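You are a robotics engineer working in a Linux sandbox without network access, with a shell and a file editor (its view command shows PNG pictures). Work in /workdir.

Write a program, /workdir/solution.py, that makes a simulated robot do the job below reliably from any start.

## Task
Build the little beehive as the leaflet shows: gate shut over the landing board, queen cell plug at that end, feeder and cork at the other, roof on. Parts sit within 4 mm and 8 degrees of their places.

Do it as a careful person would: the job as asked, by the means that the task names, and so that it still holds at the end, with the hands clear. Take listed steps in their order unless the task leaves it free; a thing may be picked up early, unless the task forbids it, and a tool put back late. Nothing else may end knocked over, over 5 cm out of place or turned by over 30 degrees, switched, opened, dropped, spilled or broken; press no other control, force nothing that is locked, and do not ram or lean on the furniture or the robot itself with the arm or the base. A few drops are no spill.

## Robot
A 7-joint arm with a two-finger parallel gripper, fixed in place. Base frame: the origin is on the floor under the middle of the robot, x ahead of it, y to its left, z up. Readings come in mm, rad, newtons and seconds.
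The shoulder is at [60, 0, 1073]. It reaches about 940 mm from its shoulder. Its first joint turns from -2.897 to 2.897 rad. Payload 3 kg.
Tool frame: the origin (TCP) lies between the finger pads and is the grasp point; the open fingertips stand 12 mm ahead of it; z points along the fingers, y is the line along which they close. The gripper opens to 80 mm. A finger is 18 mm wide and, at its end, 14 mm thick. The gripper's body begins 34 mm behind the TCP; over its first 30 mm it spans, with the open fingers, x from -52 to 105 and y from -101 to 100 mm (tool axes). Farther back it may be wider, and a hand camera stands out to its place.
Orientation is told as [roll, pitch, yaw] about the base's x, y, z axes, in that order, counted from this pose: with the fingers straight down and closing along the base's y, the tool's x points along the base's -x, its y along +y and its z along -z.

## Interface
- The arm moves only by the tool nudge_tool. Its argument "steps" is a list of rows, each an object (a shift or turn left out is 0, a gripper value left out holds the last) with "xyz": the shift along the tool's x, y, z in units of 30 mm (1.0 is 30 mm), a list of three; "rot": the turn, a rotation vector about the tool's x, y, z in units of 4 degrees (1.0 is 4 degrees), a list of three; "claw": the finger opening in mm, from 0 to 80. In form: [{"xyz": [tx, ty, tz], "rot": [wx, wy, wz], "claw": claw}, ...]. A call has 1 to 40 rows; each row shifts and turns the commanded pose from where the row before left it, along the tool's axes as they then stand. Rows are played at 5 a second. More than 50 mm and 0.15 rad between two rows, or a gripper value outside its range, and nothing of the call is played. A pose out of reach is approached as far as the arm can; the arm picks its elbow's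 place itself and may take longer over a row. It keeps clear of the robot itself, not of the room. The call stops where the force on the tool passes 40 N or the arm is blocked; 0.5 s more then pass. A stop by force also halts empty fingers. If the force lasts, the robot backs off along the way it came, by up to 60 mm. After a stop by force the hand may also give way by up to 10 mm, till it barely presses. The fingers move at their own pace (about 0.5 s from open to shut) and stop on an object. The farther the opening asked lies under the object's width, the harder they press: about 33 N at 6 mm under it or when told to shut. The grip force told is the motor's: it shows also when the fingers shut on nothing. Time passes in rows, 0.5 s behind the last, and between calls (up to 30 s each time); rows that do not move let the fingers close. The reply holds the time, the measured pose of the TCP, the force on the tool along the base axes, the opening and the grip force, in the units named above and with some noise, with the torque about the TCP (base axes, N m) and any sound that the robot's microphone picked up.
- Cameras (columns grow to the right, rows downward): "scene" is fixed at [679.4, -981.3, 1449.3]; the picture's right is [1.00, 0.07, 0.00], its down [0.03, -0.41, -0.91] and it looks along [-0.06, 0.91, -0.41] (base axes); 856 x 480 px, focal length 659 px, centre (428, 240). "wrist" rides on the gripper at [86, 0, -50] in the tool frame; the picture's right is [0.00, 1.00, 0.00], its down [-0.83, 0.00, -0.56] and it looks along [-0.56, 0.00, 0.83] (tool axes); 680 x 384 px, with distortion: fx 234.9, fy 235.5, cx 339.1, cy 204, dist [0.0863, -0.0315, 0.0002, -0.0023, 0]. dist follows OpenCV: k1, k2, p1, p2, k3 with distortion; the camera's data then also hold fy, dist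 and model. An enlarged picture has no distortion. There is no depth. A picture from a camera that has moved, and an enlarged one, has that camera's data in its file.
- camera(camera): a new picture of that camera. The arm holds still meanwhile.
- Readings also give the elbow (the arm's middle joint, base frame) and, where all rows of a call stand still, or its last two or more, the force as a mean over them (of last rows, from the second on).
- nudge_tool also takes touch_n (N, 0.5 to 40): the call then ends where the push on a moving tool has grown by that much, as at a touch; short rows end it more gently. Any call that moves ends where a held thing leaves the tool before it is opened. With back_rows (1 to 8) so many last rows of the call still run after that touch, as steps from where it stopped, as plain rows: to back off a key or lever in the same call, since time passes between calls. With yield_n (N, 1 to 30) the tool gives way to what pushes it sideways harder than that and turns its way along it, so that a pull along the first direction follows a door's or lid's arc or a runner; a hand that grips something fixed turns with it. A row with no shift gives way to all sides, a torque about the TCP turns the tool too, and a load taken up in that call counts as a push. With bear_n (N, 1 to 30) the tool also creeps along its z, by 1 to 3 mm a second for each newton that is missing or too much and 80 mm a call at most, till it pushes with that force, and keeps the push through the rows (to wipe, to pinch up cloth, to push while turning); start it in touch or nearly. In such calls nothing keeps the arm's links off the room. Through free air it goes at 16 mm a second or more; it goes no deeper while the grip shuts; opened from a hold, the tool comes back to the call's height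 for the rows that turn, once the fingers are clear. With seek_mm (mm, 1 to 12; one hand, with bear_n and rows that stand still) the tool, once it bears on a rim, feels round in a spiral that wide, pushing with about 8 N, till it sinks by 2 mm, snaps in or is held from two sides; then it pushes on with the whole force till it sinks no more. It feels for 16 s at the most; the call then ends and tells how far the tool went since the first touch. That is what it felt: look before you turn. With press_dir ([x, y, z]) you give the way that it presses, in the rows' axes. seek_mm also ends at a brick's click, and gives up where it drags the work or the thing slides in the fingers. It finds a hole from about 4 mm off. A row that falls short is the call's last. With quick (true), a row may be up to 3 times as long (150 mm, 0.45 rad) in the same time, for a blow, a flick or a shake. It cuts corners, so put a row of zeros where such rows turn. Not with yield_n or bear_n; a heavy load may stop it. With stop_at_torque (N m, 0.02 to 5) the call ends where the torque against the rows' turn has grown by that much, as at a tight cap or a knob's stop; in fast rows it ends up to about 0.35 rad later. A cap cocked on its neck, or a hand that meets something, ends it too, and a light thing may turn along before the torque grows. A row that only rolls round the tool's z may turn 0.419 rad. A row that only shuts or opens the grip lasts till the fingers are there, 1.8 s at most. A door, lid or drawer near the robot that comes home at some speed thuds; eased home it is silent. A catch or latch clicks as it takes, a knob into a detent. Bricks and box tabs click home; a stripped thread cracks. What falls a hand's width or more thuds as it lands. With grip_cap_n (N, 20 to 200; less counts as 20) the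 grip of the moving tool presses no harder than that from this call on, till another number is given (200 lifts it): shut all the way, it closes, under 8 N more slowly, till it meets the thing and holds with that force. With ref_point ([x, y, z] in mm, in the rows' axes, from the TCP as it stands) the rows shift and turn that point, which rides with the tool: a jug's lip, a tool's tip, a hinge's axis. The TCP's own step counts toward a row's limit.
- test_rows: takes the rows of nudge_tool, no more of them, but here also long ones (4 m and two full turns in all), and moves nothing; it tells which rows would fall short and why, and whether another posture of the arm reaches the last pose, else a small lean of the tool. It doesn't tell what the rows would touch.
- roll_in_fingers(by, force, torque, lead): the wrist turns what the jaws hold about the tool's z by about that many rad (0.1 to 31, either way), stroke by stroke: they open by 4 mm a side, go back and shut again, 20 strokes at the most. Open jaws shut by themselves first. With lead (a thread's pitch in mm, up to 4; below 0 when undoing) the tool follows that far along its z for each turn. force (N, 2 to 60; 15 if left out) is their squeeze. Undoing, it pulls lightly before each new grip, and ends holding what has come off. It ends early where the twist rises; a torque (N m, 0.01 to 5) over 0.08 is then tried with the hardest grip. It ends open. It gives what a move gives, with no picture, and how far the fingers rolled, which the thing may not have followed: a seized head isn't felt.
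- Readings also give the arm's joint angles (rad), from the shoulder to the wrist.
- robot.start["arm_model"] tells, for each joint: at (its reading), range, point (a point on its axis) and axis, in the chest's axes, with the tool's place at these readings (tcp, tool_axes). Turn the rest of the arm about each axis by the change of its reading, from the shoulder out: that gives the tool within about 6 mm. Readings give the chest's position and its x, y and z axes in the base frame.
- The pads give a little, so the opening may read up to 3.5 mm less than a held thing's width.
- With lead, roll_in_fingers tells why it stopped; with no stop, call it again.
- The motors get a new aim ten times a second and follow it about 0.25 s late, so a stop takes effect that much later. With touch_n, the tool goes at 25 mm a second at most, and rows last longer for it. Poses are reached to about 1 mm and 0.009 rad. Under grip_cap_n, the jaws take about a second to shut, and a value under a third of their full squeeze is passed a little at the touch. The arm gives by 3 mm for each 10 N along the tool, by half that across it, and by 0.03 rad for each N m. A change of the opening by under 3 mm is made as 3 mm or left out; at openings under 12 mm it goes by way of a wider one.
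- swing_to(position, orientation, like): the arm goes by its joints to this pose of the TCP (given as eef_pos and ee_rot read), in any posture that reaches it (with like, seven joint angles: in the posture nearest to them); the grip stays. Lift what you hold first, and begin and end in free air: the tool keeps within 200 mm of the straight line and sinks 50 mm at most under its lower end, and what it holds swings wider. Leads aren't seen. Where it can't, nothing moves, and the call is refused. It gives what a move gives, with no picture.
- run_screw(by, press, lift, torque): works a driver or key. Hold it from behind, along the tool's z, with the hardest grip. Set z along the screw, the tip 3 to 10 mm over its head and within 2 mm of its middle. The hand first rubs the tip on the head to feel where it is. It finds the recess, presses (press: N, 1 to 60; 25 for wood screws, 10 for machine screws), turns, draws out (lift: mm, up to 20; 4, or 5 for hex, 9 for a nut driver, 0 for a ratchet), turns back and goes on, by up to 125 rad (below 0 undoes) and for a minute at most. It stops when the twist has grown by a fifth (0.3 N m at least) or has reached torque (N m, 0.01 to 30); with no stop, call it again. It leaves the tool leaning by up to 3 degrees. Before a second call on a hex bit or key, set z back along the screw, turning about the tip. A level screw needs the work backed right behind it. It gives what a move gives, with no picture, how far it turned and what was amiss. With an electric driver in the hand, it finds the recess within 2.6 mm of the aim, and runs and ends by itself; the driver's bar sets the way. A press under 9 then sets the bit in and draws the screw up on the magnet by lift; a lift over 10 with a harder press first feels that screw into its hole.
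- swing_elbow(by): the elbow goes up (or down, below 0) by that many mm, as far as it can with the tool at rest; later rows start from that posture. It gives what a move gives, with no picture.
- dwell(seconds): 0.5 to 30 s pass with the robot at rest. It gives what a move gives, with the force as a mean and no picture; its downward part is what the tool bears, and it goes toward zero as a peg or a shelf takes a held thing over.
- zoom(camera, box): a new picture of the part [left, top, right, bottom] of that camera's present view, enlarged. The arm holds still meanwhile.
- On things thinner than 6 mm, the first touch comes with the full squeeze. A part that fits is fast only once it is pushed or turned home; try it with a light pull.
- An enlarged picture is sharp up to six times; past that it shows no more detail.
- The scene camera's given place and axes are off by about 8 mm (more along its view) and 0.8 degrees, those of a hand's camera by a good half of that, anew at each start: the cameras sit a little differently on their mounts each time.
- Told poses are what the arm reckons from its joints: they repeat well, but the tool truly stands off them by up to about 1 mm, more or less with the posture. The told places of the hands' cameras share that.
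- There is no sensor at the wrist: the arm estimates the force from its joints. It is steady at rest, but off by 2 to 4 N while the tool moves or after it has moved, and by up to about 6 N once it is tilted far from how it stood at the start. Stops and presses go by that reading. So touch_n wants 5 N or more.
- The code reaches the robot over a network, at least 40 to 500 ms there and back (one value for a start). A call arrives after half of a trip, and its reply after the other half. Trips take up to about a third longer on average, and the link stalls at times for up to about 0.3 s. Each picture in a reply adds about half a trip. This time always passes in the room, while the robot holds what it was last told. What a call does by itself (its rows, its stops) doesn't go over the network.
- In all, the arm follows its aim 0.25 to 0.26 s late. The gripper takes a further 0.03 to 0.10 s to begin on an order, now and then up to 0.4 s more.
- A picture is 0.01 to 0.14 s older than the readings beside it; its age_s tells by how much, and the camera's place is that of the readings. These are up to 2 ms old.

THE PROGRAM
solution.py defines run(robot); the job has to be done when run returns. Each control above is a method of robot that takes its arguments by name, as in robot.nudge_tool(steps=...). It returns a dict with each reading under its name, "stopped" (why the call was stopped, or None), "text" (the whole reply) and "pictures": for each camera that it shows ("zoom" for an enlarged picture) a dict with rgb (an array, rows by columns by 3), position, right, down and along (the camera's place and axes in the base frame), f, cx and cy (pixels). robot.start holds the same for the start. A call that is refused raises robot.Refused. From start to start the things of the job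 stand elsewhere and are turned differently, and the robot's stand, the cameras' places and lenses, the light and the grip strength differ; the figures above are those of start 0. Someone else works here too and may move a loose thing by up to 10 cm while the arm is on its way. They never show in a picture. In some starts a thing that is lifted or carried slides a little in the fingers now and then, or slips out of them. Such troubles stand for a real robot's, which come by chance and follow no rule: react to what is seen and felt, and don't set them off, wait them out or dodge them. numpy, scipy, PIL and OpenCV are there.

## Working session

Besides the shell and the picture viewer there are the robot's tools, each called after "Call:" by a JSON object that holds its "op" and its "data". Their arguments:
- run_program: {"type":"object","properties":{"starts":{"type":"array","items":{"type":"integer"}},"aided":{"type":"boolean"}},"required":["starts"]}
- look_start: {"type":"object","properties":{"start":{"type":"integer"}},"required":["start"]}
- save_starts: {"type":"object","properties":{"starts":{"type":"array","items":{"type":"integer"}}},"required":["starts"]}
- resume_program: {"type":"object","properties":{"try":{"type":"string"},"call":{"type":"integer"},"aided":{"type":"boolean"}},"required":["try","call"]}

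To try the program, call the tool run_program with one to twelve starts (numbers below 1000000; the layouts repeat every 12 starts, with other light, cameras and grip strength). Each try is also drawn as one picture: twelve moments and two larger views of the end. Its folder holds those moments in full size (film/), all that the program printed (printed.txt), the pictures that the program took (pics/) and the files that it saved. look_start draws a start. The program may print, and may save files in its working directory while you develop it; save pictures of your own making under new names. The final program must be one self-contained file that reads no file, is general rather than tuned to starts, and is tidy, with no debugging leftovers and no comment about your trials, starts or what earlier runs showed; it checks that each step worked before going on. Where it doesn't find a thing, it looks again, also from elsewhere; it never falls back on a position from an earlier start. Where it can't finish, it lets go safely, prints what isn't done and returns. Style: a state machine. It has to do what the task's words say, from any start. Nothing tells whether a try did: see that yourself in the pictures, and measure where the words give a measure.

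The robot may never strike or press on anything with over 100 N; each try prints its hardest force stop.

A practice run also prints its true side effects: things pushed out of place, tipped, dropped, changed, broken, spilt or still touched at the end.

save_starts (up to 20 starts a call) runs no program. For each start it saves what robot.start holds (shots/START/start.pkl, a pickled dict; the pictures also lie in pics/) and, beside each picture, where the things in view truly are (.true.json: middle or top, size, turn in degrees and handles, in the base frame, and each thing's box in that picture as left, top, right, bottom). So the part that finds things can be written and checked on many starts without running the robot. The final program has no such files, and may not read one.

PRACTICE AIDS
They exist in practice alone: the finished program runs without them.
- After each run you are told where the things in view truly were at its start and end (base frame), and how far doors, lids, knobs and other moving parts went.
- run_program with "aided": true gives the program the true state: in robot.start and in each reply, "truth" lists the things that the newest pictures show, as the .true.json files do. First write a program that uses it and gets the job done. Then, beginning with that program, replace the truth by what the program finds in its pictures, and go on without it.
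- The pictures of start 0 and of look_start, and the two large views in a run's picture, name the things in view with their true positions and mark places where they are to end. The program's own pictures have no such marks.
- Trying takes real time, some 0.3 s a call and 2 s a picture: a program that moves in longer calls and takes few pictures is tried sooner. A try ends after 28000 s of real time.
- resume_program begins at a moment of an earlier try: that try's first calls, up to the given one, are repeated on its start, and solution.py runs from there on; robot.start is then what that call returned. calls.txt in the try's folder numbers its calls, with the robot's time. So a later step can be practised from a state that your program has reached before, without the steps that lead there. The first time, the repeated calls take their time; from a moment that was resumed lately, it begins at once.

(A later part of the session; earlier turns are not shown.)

```bash
cd /workdir; cat src/60_scene.py
```

```text
# ---------------------------------------------------------------- the scene

SHOULDER_OVER_FOOT = 333.0
CRUISE = POST_TOP + 24
CERTAIN, FOUND, STILL_THERE = 0.78, 0.6, 0.35
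ALL_SIDES = (-85, 0, 85, 170)
FENCE = 165.0
NEAR_RING = [(bearing, 450, 400, 0.26) for bearing in (-36, -12, 12, 32)]
OUTLOOKS = [(bearing, 500, 380, -0.2) for bearing in (-14, 14)]
FAR_RING = [(bearing, 640, 320, 0.17) for bearing in (38, 19, 0, -20, -40)]
INVENTORY = ({"roof": 1, "side": 2, "blue": 1, "entrance": 1, "frame": 3, "feeder": 1},
             {"wall rack": 1, "frame rack": 1, "cover": 2, "block": 1},
             {"stand": 1, "gate": 1, "plug": 1, "cork": 1})


class Scene:
    """What is known of the table and the things on it, and the safe ways for the hand among them."""

    def __init__(self, robot):
        self.arm = Arm(robot)
        self.camera = Camera(robot, self.arm)
        self.bodies, self.outposts, self.ground = [], [], None
        self.table = self.arm.shoulder[2] - SHOULDER_OVER_FOOT
        picture = robot.start["pictures"]["scene"]
        eye, along = np.array(picture["position"]), np.array(picture["along"])
        self.bearing = heading(eye + along * (self.table + 120 - eye[2]) / along[2] - self.arm.shoulder)

    def every(self, kind):
        return [body for body in self.bodies if body.kind == kind]

    def one(self, kind):
        return next(iter(self.every(kind)), None)

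    @property
    def middle(self):
        return self.arm.from_polar([self.bearing, 660, self.table, 0, 0, 0])[:3, 3]

    @property
    def load(self):
        return next((body for body in self.bodies if body.held), None)

    def besides(self, *bodies):
        return [body for body in self.bodies if body not in bodies]

    def rested(self, body):
        """The body's pose, set right down on the table, or a peg's on its block, if it nearly rests there."""
        rise = self.table + BLOCK_TOP - body.pose[2, 3]
        if body.kind in PEGS and body.pose[2, 2] > 0.98 and abs(rise) < 5:
            return raised(levelled(body.pose), rise)
        for rest in RESTS[body.kind]:
            upward = body.pose[:3, :3] @ rest[2, :3]
            rise = self.table + apply(rest, body.shape.middle)[2] - body.middle[2]
            if angle_between(upward, UP) < 6 and abs(rise) < 5:
                return raised(body.pivot @ twist([0, 0, 0, *np.cross(upward, UP)]) @ inv(body.pivot) @ body.pose, rise)
        return body.pose

    # -- room to move

    def room_for(self, shape, pose, ignore=(), limit=25.0):
        """How far a shape at this pose is from the things on the table."""
        for body in self.besides(self.load, *ignore):
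            limit = separation(shape, pose, body.shape, body.pose, limit)
        return limit

    def room_for_forearm(self, tool, ignore=(), limit=25.0):
        """How far the forearm is from the table and the things on it."""
        links = self.arm.links(tool)
        limit = min(limit, links[:, 2].min() - LINK_RADIUS - self.table)
        for body in self.besides(self.load, *ignore):
            if np.linalg.norm(links - body.middle, axis=1).min() < body.shape.radius + LINK_RADIUS + limit:
                points = apply(body.pose, body.shape.cloud[::3])
                limit = min(limit, np.linalg.norm(points[:, None] - links, axis=2).min() - LINK_RADIUS)
        return limit

    def carried(self, tool):
        """The shapes that move with the tool, each with its pose."""
        load = [(self.load.shape, tool @ self.load.pose)] if self.load else []
        return [(hand_shape(round(self.arm.gap)), tool)] + load

    def lowest(self, tool):
        return min(apply(pose, shape.points)[:, 2].min() for shape, pose in self.carried(tool)) - self.table

    def room_at(self, tool, limit=25.0):
        """The room round the arm with the hand as it is now, and round its load."""
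        limit = self.room_for_forearm(tool, limit=min(limit, self.lowest(tool)))
        for shape, pose in self.carried(tool):
            limit = self.room_for(shape, pose, limit=limit)
        return limit

    def lifted(self, tool, height):
        """The pose above this one where nothing of hand and load hangs lower than the height."""
        return raised(tool, max(0, height - self.lowest(tool)))

    def way_to(self, goal, start):
        """The poses of a free way: direct if that is clear, else over the top of things."""
        direct = self.arm.arc(start, goal)
        if goal[2, 2] < -0.93 or apart(start, goal)[0] < 100:
            if all(self.room_at(pose, 13) > 12 for pose in divide(start, direct, 25, 12)):
                return direct
        for extra, inward in itertools.product((0, 50, 120), (0, 70, 150)):
            first, last = (self.arm.within_reach(self.lifted(pose, CRUISE + extra), 4) for pose in (start, goal))
            between = [self.arm.within_reach(self.arm.from_polar(self.arm.polar(pose) - (0, inward, 0, 0, 0, 0)), 4)
                       for pose in (first, last)]
            way = [first, between[0], *self.arm.arc(*between), last]
            if all(self.room_at(pose, 13) > 12 for pose in divide(first, way, 30, 15)):
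                return way + [goal]
        raise Setback("there is no free way for the hand")

    def travel(self, goal):
        """Takes the hand to the pose; a leaning hand comes down only once the elbow is up."""
        way = self.way_to(goal, self.arm.aim)
        for leg in (way[:-1], way[-1:]) if goal[2, 2] > -0.93 and len(way) > 1 else (way,):
            self.arm.go(*leg, speed=170 if self.load else 230, rest=1)
            self.arm.raise_elbow()

    # -- looking

    def fenced(self, tool):
        """Whether the hand keeps near the kit, and so off the room's walls."""
        outline = cv2.convexHull(np.float32([self.arm.shoulder[:2], *self.outposts]))
        return not self.outposts or all(cv2.pointPolygonTest(outline, (x, y), True) > -FENCE
                                        for x, y, _ in apply(tool, hand_shape(80).points[::25]))

    def viewpoint(self, point, roll, distance, lean=16):
        """A free pose from which the camera has the point in the middle of its view, or None."""
        for share, extra in itertools.product((1, 0.5, 0), range(0, 300, 30)):
            facing = turn("z", heading(point - self.arm.shoulder) + share * roll) @ turn("y", lean) @ DOWN
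            eye = point - (distance + extra) * (facing @ self.camera.seat)[:3, 2]
            pose = self.arm.within_reach(shift(*eye) @ facing @ shift(*-self.camera.seat[:3, 3]), 20)
            if self.room_at(pose) > 20 and self.fenced(pose):
                return pose
        return None

    def exposure(self, body, tool):
        """The share of the body's edges that the camera would see from this pose."""
        eye = (tool @ self.camera.seat)[:3, 3]
        points = apply(body.pose, body.shape.points[body.shape.facing(apply(inv(body.pose), eye))])
        for other in self.besides(self.load):
            back = inv(other.pose)
            points = points[~other.shape.hides(apply(back, points), apply(back, eye))]
        return len(points) / len(body.shape.points)

    def best_sides(self, body, distance, lean):
        """The two rolls of the hand, well apart, from which the body shows best."""
        present, worth = self.arm.polar(self.arm.aim)[5], {}
        for roll in range(-100, 190, 20):
            pose = self.viewpoint(body.middle, roll, distance, lean)
            if pose is not None and abs(self.arm.polar(pose)[5] - roll) < 15:
                worth[roll] = self.exposure(body, pose) * distance / np.linalg.norm(pose[:3, 3] - body.middle)
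        best = max([*worth.values(), 0.01])
        pairs = [(a, b) for a in worth for b in worth if 60 <= abs(a - b) <= 100]
        return max(pairs, key=lambda pair: (worth[pair[0]] + worth[pair[1]]) / best - abs(pair[0] - present) / 600,
                   default=(-40, 40))

    def shoot(self, *bodies, margin=15):
        """A picture of the bodies and the margin round them."""
        corners = np.array(list(itertools.product(SIGNS, repeat=3)))
        return self.camera.shoot(np.vstack([
            apply(self.arm.aim @ body.pose if body.held else body.pose,
                  body.shape.middle + corners * (body.shape.high - body.shape.middle + margin)) for body in bodies]))

    def views_of(self, body, rolls, distance, margin=15, lean=16):
        """Pictures of the body from several sides."""
        views = []
        self.arm.fingers(80)
        for roll in rolls or self.best_sides(body, distance, lean):
            pose = self.viewpoint(body.middle, roll, distance, lean)
            if pose is not None:
                self.travel(pose)
                views.append(self.shoot(body, margin=margin))
        if not views:
            raise Setback(f"there is no room to look at the {body.kind}")
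        return views

    def sweep(self, stations=NEAR_RING + FAR_RING, turned=0):
        """Pictures of the whole table."""
        views = []
        self.arm.fingers(80)
        for bearing, radius, height, lean in stations:
            pose = self.arm.from_polar([self.bearing + bearing + turned, radius, self.table + height, 0, lean, 0])
            self.arm.go(self.lifted(self.arm.aim, 300), *self.arm.arc(self.lifted(self.arm.aim, 300), pose), speed=240, rest=1)
            self.arm.raise_elbow()
            views.append(self.camera.shoot())
        return views

    def chart(self, views, known, table=None):
        return Chart(views, known, self.middle, 520, table or self.table)

    def learn_table_tone(self, views):
        spots = np.array([self.arm.from_polar([self.bearing + bearing, radius, self.table, 0, 0, 0])[:3, 3]
                          for bearing in range(-30, 31, 3) for radius in range(520, 860, 30)])
        tones = [tone(view.sample(view.project(spots)[0][None])[0])[view.shows(spots, [])] for view in views]
        self.camera.table_tone = np.median(np.concatenate(tones), axis=0)

    def find_hive(self, views):
        """Looks for the hive's floor, first level with the arm's foot and then at other heights."""
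        for height in self.table + np.array([0, -30, 30, -60, 60]):
            for pose in self.chart(views, [], height).candidates("hive", 0, 2):
                hive = Body("hive", pose)
                best = best_views(hive, views, [], 1)
                fit(hive, best, [], spread(5, 5, 7, 0.5, 0.5, 2))
                if merit_of(hive, best, []) > 0.7:
                    hive.pose = levelled(hive.pose)
                    return hive
        raise Setback("the hive's floor is not in sight")

    def calibrate(self, hive, views):
        """Finds how the camera sits on the hand, from the hive as it shows from several sides."""
        sightings, points = [], hive.shape.points[::100]
        for view in views:
            seen = Body("hive", hive.pose)
            if view.shows(apply(seen.pose, points), []).mean() > 0.7:
                if fit(seen, [view], [], spread(6, 6, 8, 0.5, 0.5, 1)) > 0.55:
                    sightings.append((view.told, apply(inv(view.pose) @ seen.pose, points)))

        def misfit(x):
            true = apply(hive.pose @ twist([*x[6:9], 0, 0, x[9]]), points)
            return np.concatenate([(apply(told @ twist(x[:6]), local) - true).ravel() for told, local in sightings]
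                                  + [x[:6] / spread(10, 10, 10, 1, 1, 1)])

        if len(sightings) < 4:
            raise Setback("the hive's floor does not show well enough")
        x = least_squares(misfit, np.zeros(10), loss="soft_l1").x
        self.camera.error, hive.pose = twist(x[:6]), hive.pose @ twist([*x[6:9], 0, 0, x[9]])
        for _ in range(2):
            settle({hive: spread(2, 2, 2, 0.01, 0.01, 1)}, views, self.bodies, spread(2, 2, 2, 0.3, 0.3, 0.3))
        self.table = hive.pose[2, 3]

    def sightings(self, body, views, middle, half):
        """Where the views may show the body, at rest or fallen, within so far of the middle; the likeliest first."""
        others = self.besides(body, *body.riders)
        known = [other for other in others if other.kind not in ("block", "stand")]
        found = search(body, Chart(views, known, middle, half + 60, self.table), others, 3, fallen=True)
        if body.kind != "hive":
            top = middle[2] + 50 if half < 100 else self.table + CRUISE
            found += search_fallen(body, views, others, np.r_[middle[:2] - half, self.table], np.r_[middle[:2] + half, top])
        found = [(merit * min(1, uncovered(other, others) / (0.3 if body.kind in PEGS else 0.7)), other)
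                 for merit, other in found if self.depth_in_kit(other.middle) > -FENCE]
        return sorted(found, key=lambda pair: -pair[0])

    def leads(self, body):
        """Yields likely poses of a lost body: round where it was last seen, and then on the whole table."""
        below = body.twin(raised(body.pose, min(0, self.table + 60 - body.middle[2])))
        for near in (True, False):
            views = self.views_of(below, (-70, 0, 70), 300, 130) if near else self.sweep(turned=-6)
            places = []
            for merit, lead in self.sightings(body, views, *((below.middle, 220) if near else (self.middle, 460))):
                if merit > STILL_THERE and len(places) < 3 and all(np.linalg.norm(lead.middle - place) > 60 for place in places):
                    places.append(lead.middle)
                    yield lead

    def refind(self, body):
        """Finds a body that has been moved or has fallen; each lead gets a close look from all sides."""
        results = []
        for lead in self.leads(body):
            views = self.views_of(lead, ALL_SIDES, 170 + 0.8 * body.shape.radius, 45, 12)
            results += [(merit, found, views) for merit, found in self.sightings(body, views, lead.middle, 55)[:1]]
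            log("  refind", body.kind, lead.middle.round(), *[(round(m, 2), f.middle.round(), f.pose[2, :3]) for m, f, _ in results[-1:]])
            if results and results[-1][0] > CERTAIN:
                break
        merit, found, views = max(results, key=lambda result: result[0], default=(0, None, None))
        if merit < FOUND:
            raise Setback(f"the {body.kind} is not in sight")
        body.put(found.pose)
        body.lost = False
        if body.kind == "entrance":
            face_rails(body, views, self.bodies)
        overlay(views[-1], self.bodies, "refind_" + body.kind)

    def confirm(self, body, views, doubt=on_table(2, 1)):
        """Fits a standing body to new pictures; it is a setback if it has been moved."""
        before = body.pose
        share = fit(body, views, self.bodies, doubt)
        log("  confirm", body.kind, round(share, 2), six(inv(before) @ body.pose)[[0, 1, 5]])
        if share < STILL_THERE:
            body.put(before)
            raise Setback(f"the {body.kind} is not where it was")

    def missing(self, group):
        return {kind: count - len(self.every(kind)) for kind, count in group.items() if count > len(self.every(kind))}

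    def take_stock(self, views, around=None):
        """Searches the views for everything that is not known yet, big things first."""
        for group in filter(self.missing, INVENTORY):
            chart = Chart(views, self.bodies, around.middle, 240, self.table) if around else self.chart(views, self.bodies)
            for kind, count in self.missing(group).items():
                for merit, body in search(Body(kind), chart, self.bodies, count):
                    log("  found", kind, round(merit, 2), body.middle.round())
                    if merit > FOUND:
                        self.enter(body, views)

    def look_closer(self):
        """Searches for what is still missing in closer pictures round the things that are known."""
        for body in [body for kind in ("block", "gate", "cover", "blue") for body in self.every(kind)]:
            if any(map(self.missing, INVENTORY)):
                self.take_stock(self.views_of(body, (-60, 0, 60), 260, 130), body)

    def enter(self, body, views):
        if body.kind == "entrance":
            face_rails(body, views, self.bodies)
        self.bodies.append(body)

    def depth_in_kit(self, point):
        """How far the point is inside the area that the kit first took up, where there is sure to be table."""
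        return cv2.pointPolygonTest(self.ground, (point[0], point[1]), True)

    def free_spots(self, near, radius):
        """Places among the kit with this much bare table round them, the nearest first."""
        grid = np.array([(*near[:2] + step, self.table + 5) for step in
                         np.mgrid[-420:421:20, -420:421:20].reshape(2, -1).T])
        grid = grid[[self.depth_in_kit(spot) > 0 for spot in grid]]
        room = np.full(len(grid), 999.0)
        for body in self.besides(self.load):
            footprint = apply(body.pose, body.shape.cloud[::4])[:, :2]
            room = np.minimum(room, np.linalg.norm(grid[:, None, :2] - footprint, axis=2).min(1))
        spots = []
        for k in np.argsort(np.linalg.norm(grid - near, axis=1) - 3 * np.minimum(room, 2 * radius)):
            if room[k] > radius and all(np.linalg.norm(grid[k] - spot) > 35 for spot in spots):
                spots.append(grid[k] - 5 * UP)
        return spots

    def touch_table(self):
        """The table's true height, felt with the fingertips on the hive's nearest post."""
        tops = apply(self.one("hive").pose, [(69 * a, 77 * b, POST_TOP + FINGERTIP) for a in SIGNS for b in SIGNS])
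        top = min(tops, key=lambda point: np.linalg.norm(point - self.arm.shoulder))
        pose = shift(*top) @ turn("z", heading(top - self.arm.shoulder)) @ DOWN
        self.arm.fingers(0)
        self.travel(raised(pose, 45))
        self.confirm(self.one("hive").twin(self.one("hive").pose), [self.shoot(self.one("hive"))])
        self.arm.go(raised(pose, 10), speed=100, rest=1)
        touched = not self.arm.feel(raised(pose, -8), 5, 8)
        height = self.arm.pose[2, 3] - top[2]
        self.arm.go(raised(pose, 45))
        return self.table + height if touched else self.table

    def survey(self):
        """Finds the table and the kit, and calibrates the camera on the way."""
        views = self.sweep(NEAR_RING)
        self.learn_table_tone(views)
        hive = self.find_hive(views)
        self.bodies, self.table, self.bearing = [hive], hive.pose[2, 3], heading(hive.middle - self.arm.shoulder)
        views += self.sweep(OUTLOOKS + FAR_RING)
        self.learn_table_tone(views)
        for turned in (0, -12, 12):
            views += self.sweep(OUTLOOKS, turned) if turned else []
            self.bodies += [body for merit, body in search(Body("leaflet"), self.chart(views, [hive]), [hive]) if merit > FOUND]
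            if self.one("leaflet"):
                break
        views += self.views_of(hive, ALL_SIDES, 300, lean=20)
        self.calibrate(hive, views)
        for leaflet in self.every("leaflet"):
            fit(leaflet, views, self.bodies, spread(4, 4, 2, 1, 1, 1))
            self.bodies = self.besides(leaflet) + [Body("easel", leaflet.pose)]
        self.take_stock(views)
        self.outposts = [body.middle[:2] for body in self.bodies if body.kind not in ("easel", "gate", "plug")]
        self.look_closer()
        feet = np.vstack([apply(body.pose, body.shape.points) for body in self.bodies if body.kind not in ("gate", "plug")])
        self.ground = cv2.convexHull(np.float32(feet[feet[:, 2] < self.table + 6, :2]))
        table = self.touch_table()
        log("  table", self.table, table, [(b.kind, b.middle.round()) for b in self.bodies])
        standing = [body for body in self.bodies if body.kind in ("hive", "roof", "cover", "block")]
        for body in self.bodies:
            body.pose = raised(body.pose, table - self.table)
        self.camera.error = shift(z=(self.table - table) * 0.83) @ shift(y=(table - self.table) * 0.56) @ self.camera.error
        self.table = table
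        for body in standing:
            body.pose = levelled(raised(body.pose, table - body.pose[2, 3]))
        for _ in range(2):
            settle({body: spread(2, 2, 0.03, 0.01, 0.01, 1) for body in standing}, views, self.bodies,
                   spread(2, 2, 2, 0.3, 0.3, 0.3))
        for body in self.bodies:
            if body.kind in ("feeder", "gate", *SMALL, *RACKS):
                body.pose = self.rested(body)
                settle({body: on_table(2, 2)}, views, self.bodies)
        return views
```

```bash
cd /workdir; cat src/70_plan.py
```

```text
# ---------------------------------------------------------------- grips and places


@dataclasses.dataclass(eq=False)
class Hold:
    """A way to grip a part: the tool's pose in the part's frame, before and after the fingers shut."""
    pose: np.ndarray
    width: float
    opening: float
    cost: float = 0.0
    approach: np.ndarray = None

    def __post_init__(self):
        if self.approach is None:
            self.approach = self.pose


def pinches(point, width, opening, yaws=(0, 180), tilt=0, cost=0.0):
    """Grips from above that close along y, or along x for a yaw of 90; the hand leans by the tilt."""
    lean = turn("z", yaws[0]) @ turn("y", tilt) @ turn("z", -yaws[0])
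    return [Hold(shift(*point) @ lean @ turn("z", yaw) @ DOWN, width, opening, cost) for yaw in yaws]


def lowest_corner(tilt):
    """How far the fingers' lowest corner lies from the TCP when the hand leans: towards the lean, and down."""
    sin, cos = np.sin(np.radians(abs(tilt))), np.cos(np.radians(tilt))
    return 9 * cos - FINGERTIP * sin, FINGERTIP * cos + 9 * sin


def top_holds(top, depth, width, opening, tilts=(0, -15, 15, -30, 30), offsets=(0,)):
    """Grips on the top edge of an upright part, whose lowest corner is the depth below it."""
    holds = []
    for tilt, offset in itertools.product(tilts, offsets):
        point = offset, 0, top - depth + lowest_corner(tilt)[1]
        holds += pinches(point, width, opening, tilt=tilt, cost=abs(tilt) / 8 + abs(offset) / 12)
    return holds


def tipping_holds():
    """Grips for a feeder beyond upright reach: the far finger tips it into the leaning hand."""
    holds = []
    for hold, side, (tip, lean) in itertools.product(top_holds(83.8, 22, 20, 80, (0, -15, 15), (0, -30, 30)), SIGNS,
                                                     ((8, 10), (13, 18), (14, 23), (14, 28))):
        tipped = shift(y=9.7 * side) @ turn("x", -tip * side) @ shift(y=-9.7 * side) @ shift(*hold.pose[:3, 3])
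        approach = tipped @ turn("x", (tip - lean) * side) @ shift(*-hold.pose[:3, 3]) @ hold.pose
        holds.append(Hold(hold.pose, 20, 80, hold.cost + 4 + lean / 4, approach))
    return holds


def corner_holds(length, height, width):
    """Grips on the faces at a plate's corners, by which it is turned a quarter round in its own plane."""
    holds = []
    for side, end, tilt in itertools.product(SIGNS, SIGNS, (30, 45, 60)):
        point = side * (length / 2 - 9), 0, height / 2 + end * (height / 2 - 9)
        holds += pinches(point, width, width + 16, tilt=side * (90 - end * tilt), cost=8)
    return holds


def ear_holds(length, width):
    """Grips across an ear of a part that lies on its face, by which it is moved or stood on its other end."""
    holds = []
    for side, face, lean in itertools.product(SIGNS, SIGNS, (4, 18, 30, 45, 58)):
        ahead, depth = lowest_corner(lean)
        point = side * (length / 2 + 2 + 18 * np.cos(np.radians(lean)) - ahead), 0, depth + 1.8 - width / 2
        holds += [Hold(shift(z=80) @ turn("x", 90 * face) @ hold.pose, 8, 22, 8) for hold in pinches(point, 8, 22, tilt=side * lean)]
    return holds


def bar_holds():
    """Grips across the side bar of a frame that lies or leans, by which it is stood upright."""
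    holds = []
    for side, face, lean in itertools.product(SIGNS, SIGNS, (30, 45, 58)):
        holds += pinches((52 * side, face * (2.7 + lowest_corner(lean)[1]), 60), 6, 20, ACROSS, face * (90 - lean), 10)
    return holds


def gate_holds():
    """Grips on the knob; across the top, clear of the wall behind the rails; and others for moving it aside."""
    holds = pinches((0, -7.5, 93.5), 20, 36, cost=6)
    for tilt, point in ((0, (-13.2, 88)), (9, (-13.2, 89)), (-15, (-13.5, 88)), (-30, (-15, 87)), (-45, (-19.5, 79)),
                        (-55, (-19.5, 79))):
        holds += pinches((0, *point), 16, 34, ACROSS, tilt, abs(tilt) / 15)
    for tilt in (32, 39, 46, 51):
        ahead, depth = lowest_corner(tilt)
        holds += pinches((0, -3 - ahead, 83 - 5.5 / np.tan(np.radians(tilt)) + depth), 36, 52, ACROSS, tilt)
    for along, lean in itertools.product((68, 45, 20), (-30, -15, 0, 15, 30, 45)):
        lift = max(2, (1.8 + lowest_corner(lean)[1] - apply(STANCES["gate"], [0, 0, along])[2]) / STANCES["gate"][2, 1])
        holds += pinches((0, lift, along), 36, 52, ACROSS, 77.5 + lean, 1 + lift / 5)
    for (yaws, width), lean in itertools.product(((ACROSS, 16), ((0, 180), 20)), (0, -15, 15, -30, 30)):
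        knob_up = pinches((0, 0, 4.3 + lowest_corner(lean)[1]), width, width + 16, yaws, lean, 8)
        holds += [Hold(shift(z=78) @ turn("x", 90) @ hold.pose, width, width + 16, 8) for hold in knob_up]
    return holds


ACROSS, ALL_ROUND = (90, 270), tuple(range(0, 360, 30))


def peg_holds(width):
    """Grips on a peg's head: from above as it stands; aslant as it lies, to stand it up; or just to move it aside."""
    holds = pinches((0, 0, 15), width, width + 14, ALL_ROUND)
    for tilt in (41, 47, 53):
        stem_hidden, stem_in_view = pinches((0, 6.8, 14), width, width + 14, ACROSS, tilt)
        holds += [stem_in_view, dataclasses.replace(stem_hidden, cost=2)]
    holds += [Hold(turn("z", yaw) @ hold.pose, width, width + 14, hold.cost + 4)
              for hold in top_holds(14, 11.5, width, width, (20, 35)) for yaw in ALL_ROUND]
    holds += pinches((0, 2, -2), width, width + 14, ACROSS, 135, 8)
    for skew, lean in itertools.product((0, -14, 14, -28, 28), (0, 20, 40)):
        ahead, depth = lowest_corner(lean)
        lying = turn("x", -90) @ shift(y=-7) @ turn("z", skew)
        holds += [Hold(lying @ hold.pose, width + abs(skew) / 12, width + 16, 3 + abs(skew) / 7 + lean / 20)
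                  for hold in pinches((0, -ahead if lean else 0, depth - 8), width, width, ACROSS, lean)]
    return holds


HOLDS = {
    "side": top_holds(99.8, 14, 11, 30) + corner_holds(129, 99.8, 11),
    "entrance": top_holds(127.9, 28, 11, 30) + corner_holds(113, 127.9, 11),
    "blue": top_holds(127.9, 28, 11, 30) + corner_holds(113, 127.9, 11),
    "gate": gate_holds(),
    "frame": top_holds(83.8, 12, 14, 30) + corner_holds(110, 83.8, 14) + ear_holds(110, 14) + bar_holds(),
    "feeder": top_holds(83.8, 13, 20, 40, offsets=(0, -25, 25)) + tipping_holds() + corner_holds(99.4, 83.8, 20) + ear_holds(99.4, 19.4),
    "cover": top_holds(15.8, 10.8, 57, 67, (0, -15, 15), (0, -25, 25, -45, 45)),
    "plug": peg_holds(20) + [Hold(turn("x", -90) @ hold.pose, 42, 56, 8) for hold in pinches((0, 7, 4.5), 42, 56)],
    "cork": peg_holds(21),
    "roof": top_holds(52, 20.5, 16, 40, (0, -12, 12)),
}
GATE_SHELVES = [("cover", (0, 0, 16), (80, 100)), *[("roof", (0, 54 * a, 28), (65, 90, 115)) for a in SIGNS],
                *[("roof", (64 * a, 0, 28), (0,)) for a in SIGNS]]
PLATE_SHELVES = [("wall rack", (0, y, 18), range(0, 180, 30)) for y in (35, 105, 180)]
SYMMETRY = {"entrance": (0,), "gate": (0,), "plug": ALL_ROUND, "cork": ALL_ROUND}


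@dataclasses.dataclass(eq=False)
class Berth:
    """Where a part is let go: a pose on its anchor, or in the room if there is none.

    The part is lined up by sight at each of the stops, which are heights over that pose, to within the
    tolerance.  It then goes down until it rests, or is let go there in the air if it is to drop.
    Above the last stop it may come in at a slant along its y axis, until its foot leans on the anchor.
    """
    anchor: Body
    place: np.ndarray
    stops: tuple
    tolerance: tuple = (0.45, 0.45)
    drop: bool = False
    opening: float = 10.0
    room: float = 1.5
    force: float = 6.0
    seated: float = 4.5
    slant: float = 0.0
    search: tuple = ((0, 0),)
    price: float = 0.0

    @property
    def pose(self):
        return self.anchor.pose @ self.place if self.anchor else self.place

    def over(self, height):
        return raised(self.pose, height) @ shift(y=self.slant * max(0, height - self.stops[-1]))

    def turns(self, yaws):
        return [dataclasses.replace(self, place=self.place @ turn("z", yaw)) for yaw in yaws]


def standoff(tool, distance=70):
    """A pose on the hand's way down to the tool pose."""
    return shift(*distance * unit(UP - tool[:3, 2])) @ tool


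def draggable(body):
    """Whether the body lies so that fingertips pressed on its top can draw it over the table."""
    if body.kind in ("roof", "cover"):
        return body.pose[2, 2] > 0.9
    return body.kind in HOLDS and abs(body.pose[2, 1]) > 0.9


class Planner:
    """Chooses grips that suit both where a part is and where it is to go."""

    def __init__(self, scene):
        self.scene, self.arm = scene, scene.arm
        self.uneven = []

    def strain(self, tool):
        """How awkward the pose is for the arm; infinite if it is out of reach."""
        if tool[2, 2] > -0.4:
            return np.inf
        spare, cramp, roll = self.arm.leeway(tool)
        if spare < 4 or cramp < 0 or roll < 4:
            return np.inf
        return 12 / spare + 15 / (cramp + 4) + 15 / roll + (angle_between(tool[:3, 2], -UP) / 45) ** 2

    def pick_cost(self, part, pose, hold):
        tool = pose @ hold.approach
        cost = self.strain(tool) + hold.cost
        if cost == np.inf or self.strain(standoff(tool)) == np.inf:
            return np.inf
        hand = hand_shape(round(hold.opening))
        if apply(tool, hand.points)[:, 2].min() < self.scene.table + 0.8:
            return np.inf
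        room = 25
        for distance in (0, 15, 40, 70):
            room = self.scene.room_for(hand, standoff(tool, distance), [part], room)
            if room < 2 or separation(hand, standoff(tool, distance), part.shape, pose, 2) < 1:
                return np.inf
        return cost + 8 / room if self.scene.room_for_forearm(tool, [part]) > 5 else np.inf

    def place_cost(self, part, berth, hold):
        tool = berth.pose @ hold.pose
        cost = self.strain(tool) + self.strain(raised(tool, berth.stops[0]))
        if cost == np.inf:
            return np.inf
        hand = hand_shape(round(hold.width + berth.opening))
        if apply(tool, hand.points)[:, 2].min() < self.scene.table + 0.8:
            return np.inf
        room = self.scene.room_for(hand, tool, [part])
        if room < berth.room or self.scene.room_for_forearm(tool, [part]) < 5:
            return np.inf
        return cost + 8 / max(room, 3) + berth.price

    def playable(self, pick, place):
        """Whether the robot itself agrees that it can make the moves."""
        way = [self.arm.aim]
        for tool in (pick, place):
            high = self.arm.within_reach(raised(tool, 120), 6)
            way += self.arm.arc(way[-1], high) + [tool, high]
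        return self.arm.can_follow(way[1:])

    def even(self, place):
        """Whether no part has failed to come to rest near the place."""
        return all(apart(place, spot)[0] > 90 for spot in self.uneven)

    def stages(self, part):
        """Free places where the part can be set down to be gripped anew: in a slot, on a flat thing or on the table."""
        scene, pose = self.scene, self.arm.aim @ part.pose if part.held else part.pose
        if part.kind == "gate" and pose[2, 1] < -0.5:
            for rack, slot, yaw in itertools.product(scene.every("wall rack"), RACKS["wall rack"]["side"], (0, 180)):
                place = rack.pose @ shift(y=slot) @ turn("z", yaw) @ shift(y=-2.8) @ laid("gate", "x", -17)
                if self.even(place):
                    yield Berth(None, place, (30,), (3, 2), force=5, seated=9, search=[(0, y) for y in (0, 4, -4, 8, -8)])
        stances, shelves = [STANCES[part.kind]], GATE_SHELVES if part.kind == "gate" else []
        if part.kind in ON_END and pose[2, 2] < 0.9:
            shelves = PLATE_SHELVES
            stances += [laid(part.kind, "y", ON_END[part.kind] * side) for side in SIGNS]
        if part.kind in ON_END and abs(pose[2, 1]) > 0.5 or part.kind == "gate" and pose[2, 1] < -0.5:
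            stances += [laid(part.kind, "x", 90 * np.sign(pose[2, 1]))]
        stances = [shift(*-apply(stance, part.shape.middle)[:2]) @ stance for stance in stances]
        places = [body.pose @ shift(*spot) @ turn("z", yaw + 180 * half) for kind, spot, yaws in shelves
                  for body in scene.every(kind) for yaw in yaws for half in (0, 1)]
        places += [shift(*spot) @ turn("z", yaw) for spot in scene.free_spots(pose[:3, 3], 26) for yaw in ALL_ROUND]
        for place, stance in itertools.product(places, stances):
            if self.even(place) and self.arm.polar(place)[1] < 790 and scene.room_for(part.shape, raised(place @ stance, 10), [part], 9) > 7:
                yield Berth(None, place @ stance, (25,), tolerance=(1.5, 1.5), opening=14, room=1.2, force=5)

    def direct(self, part, picks, berths):
        """The ways from the picks straight to the berths, the best first."""
        ways = [(cost + self.place_cost(part, berth, hold), hold, berth) for hold, cost in picks for berth in berths]
        return sorted((way for way in ways if way[0] < np.inf), key=lambda way: way[0])

    def staged(self, part, picks, berths, depth=3):
        """The ways from the picks to stages from where the berths, or else such stages, can be served."""
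        onward = {}
        for cost, hold, _ in self.direct(part, [(hold, 0) for hold in HOLDS[part.kind] if hold.approach is hold.pose], berths):
            onward.setdefault(hold, cost)
        ways, useful = [], {}
        for stage in self.stages(part) if picks else ():
            stage.price = min([cost + self.pick_cost(part, stage.pose, hold) for hold, cost in onward.items()] + [np.inf])
            if stage.price < np.inf:
                useful.setdefault(tuple(stage.pose[2, :3].round(1)), []).append(stage)
                ways += self.direct(part, picks[:12], [stage])[:1]
            if len(ways) >= 12:
                break
        if useful and not ways and depth > 1:
            best = [stage for alike in useful.values() for stage in sorted(alike, key=lambda stage: stage.price)[:12]]
            return self.staged(part, picks, best, depth - 1)
        return sorted(ways, key=lambda way: way[0])

    def route(self, part, berths, may_stage=True):
        """The grip and the berth or stage for the part's next move, or None."""
        picks = [(hold, self.pick_cost(part, part.pose, hold)) for hold in HOLDS[part.kind]]
        picks = sorted((pick for pick in picks if pick[1] < np.inf), key=lambda pick: pick[1])
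        upright = [pick for pick in picks if pick[0].approach is pick[0].pose]
        for choose, among in ((self.direct, upright), (self.staged, picks))[:1 + may_stage]:
            for _, hold, berth in choose(part, among, berths)[:6] if among else ():
                if self.playable(part.pose @ hold.approach, berth.pose @ hold.pose):
                    return hold, berth
        return None

    def refuge(self, part, width, home):
        """Where the held part can be set down as it is now gripped: where it came from or on a stage; else None."""
        hold = Hold(inv(part.pose), width, width)
        return next((berth for berth in itertools.chain([home], self.stages(part))
                     if self.even(berth.pose) and self.place_cost(part, berth, hold) < np.inf), None)

    def room_to_slide(self, part, offset):
        """The room round the part if it is shifted so; none if that is farther from the robot or towards the table's edge."""
        scene, middle = self.scene, part.middle + offset
        farthest = max(np.hypot(*(part.middle - self.arm.shoulder)[:2]) + 6, 760)
        if np.hypot(*(middle - self.arm.shoulder)[:2]) > farthest:
            return -np.inf
        if scene.depth_in_kit(middle) < min(scene.depth_in_kit(part.middle) - 1, -30):
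            return -np.inf
        return scene.room_for(part.shape, shift(*offset) @ part.pose, [part], 8)

    def slides(self, part, berths, step=10.0):
        """First strokes of free ways over the table to where the part can be gripped, the best first; a peg rolls."""
        axes, holds = step * levelled(part.pose)[:3, :2], HOLDS[part.kind]
        room = functools.lru_cache(None)(lambda cell: self.room_to_slide(part, axes @ cell))
        if part.kind in ("roof", "cover"):
            holds = {hold for _, hold, _ in self.direct(part, [(hold, 0) for hold in holds], berths)}

        def first_stroke(path):
            least = min(map(room, path)) - 1
            return axes @ next(cell for cell in path[::-1] if cell == path[1] or all(
                room(tuple(spot)) > least for spot in np.linspace((0, 0), cell, 12)))

        queue, seen, found = [(0.0, [(0, 0)])], set(), []
        while queue and queue[0][0] < min([450] + [25 * total for total, _ in found]):
            length, path = heapq.heappop(queue)
            if path[-1] in seen:
                continue
            seen.add(path[-1])
            cost = min([self.pick_cost(part, shift(*axes @ path[-1]) @ part.pose, hold) for hold in holds] + [np.inf])
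            if cost < np.inf and length:
                found.append((cost + length / 25, path))
            for move in itertools.product((-1, 0, 1), (0,) if part.kind in PEGS else (-1, 0, 1)):
                cell = path[-1][0] + move[0], path[-1][1] + move[1]
                if cell not in seen and room(cell) > min(room((0, 0)), 0) - 1:
                    heapq.heappush(queue, (length + step * np.hypot(*move) + 3 * (8 - room(cell)), path + [cell]))
        return [first_stroke(path) for _, path in sorted(found)[:6]]

    def dragging(self, part, stroke):
        """The part, where the shut fingertips are to press on its top and how far to draw it from there; or None."""
        upward = part.shape.normals @ part.pose[2, :3]
        upward = upward > upward.max() - 0.05
        levels = np.round((part.shape.skin * part.shape.normals).sum(1), 1)
        level = max(set(levels[upward]), key=lambda value: (levels[upward] == value).sum() + value)
        spots = apply(part.pose, part.shape.skin[upward & (levels == level)])
        middle, inward = spots.mean(0), unit((self.arm.shoulder - part.middle) * (1, 1, 0))
        if part.kind in PEGS:
            middle = apply(part.pose, 7 * UP) + 10 * UP - 6 * unit(stroke)
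        spans = ((spots - middle) @ inward).max(), ((spots - middle) @ unit(stroke)).max()
        leans = [(lean, 0) for lean in range(0, 50, 5)] + list(itertools.product((8, 15, 28), range(30, 360, 30)))
        corners = np.array([(9 * a, 14.4 * b, FINGERTIP) for a in SIGNS for b in SIGNS])
        options = []
        for ahead in (spans[0] - 50, spans[0] - 30) if part.kind == "roof" else (0,):
            point = middle + ahead * inward
            way = unit(stroke) * min(np.linalg.norm(stroke) * 1.15, max(32, 1.6 * (spans[1] - ahead)))
            for (lean, side), roll in itertools.product(leans, range(-90, 181, 15)):
                tool = turn("z", heading(-inward) + side) @ turn("y", -lean) @ turn("z", roll - side) @ DOWN
                tips = apply(tool, corners)
                edge = tips[tips[:, 2] < np.sort(tips[:, 2])[1] + 0.1]
                if part.kind in PEGS and np.ptp(edge @ unit(stroke)) < 20:
                    continue
                tool = shift(*point - (*edge.mean(0)[:2], edge[:, 2].min())) @ tool
                strain = max(self.strain(tool), self.strain(shift(*way) @ tool), self.strain(standoff(tool, 40)))
                options.append((strain + abs(roll) / 400 + lean / 15 + ahead / 40, tool, way))
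        for strain, tool, way in sorted(options, key=lambda option: option[0]):
            if strain < np.inf and all(self.scene.room_for(hand_shape(0), pose, [part], 5) > 4
                                       for pose in (tool, shift(*way) @ tool, standoff(tool, 40))):
                return part, tool, way
        return None

    def pulls(self, part, berths):
        """Yields bodies to drag, each with a stroke: the part itself, to move or topple it, then neighbours in the way."""
        scene = self.scene
        if draggable(part):
            yield from ((part, stroke) for stroke in self.slides(part, berths))
        elif part.kind == "gate" and abs(part.pose[2, 0]) > 0.4:
            yield from ((part, 30 * side * unit(part.pose[:3, 1] * (1, 1, 0))) for side in (-1, 1))
        neighbours = [body for body in scene.besides(part, *scene.one("hive").riders)
                      if draggable(body) and separation(part.shape, part.pose, body.shape, body.pose, 60) < 60]
        for body in sorted(neighbours, key=lambda body: -body.shape.radius):
            scene.bodies.remove(body)
            helps = self.route(part, berths) or (draggable(part) and self.slides(part, berths))
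            scene.bodies.append(body)
            strokes = [length * turn("z", yaw)[:3, 0] for length in (55, 30) for yaw in range(0, 360, 20)] if helps else []
            least = min(self.room_to_slide(body, np.zeros(3)), 3) - 1
            gains = [(separation(part.shape, part.pose, body.shape, shift(*stroke) @ body.pose, 120), k)
                     for k, stroke in enumerate(strokes)
                     if all(self.room_to_slide(body, stroke * share) > least for share in (0.25, 0.5, 0.75, 1))]
            now = separation(part.shape, part.pose, body.shape, body.pose, 120)
            yield from ((body, strokes[k]) for gap, k in sorted(gains, reverse=True)[:4] if gap > now + 8)
```

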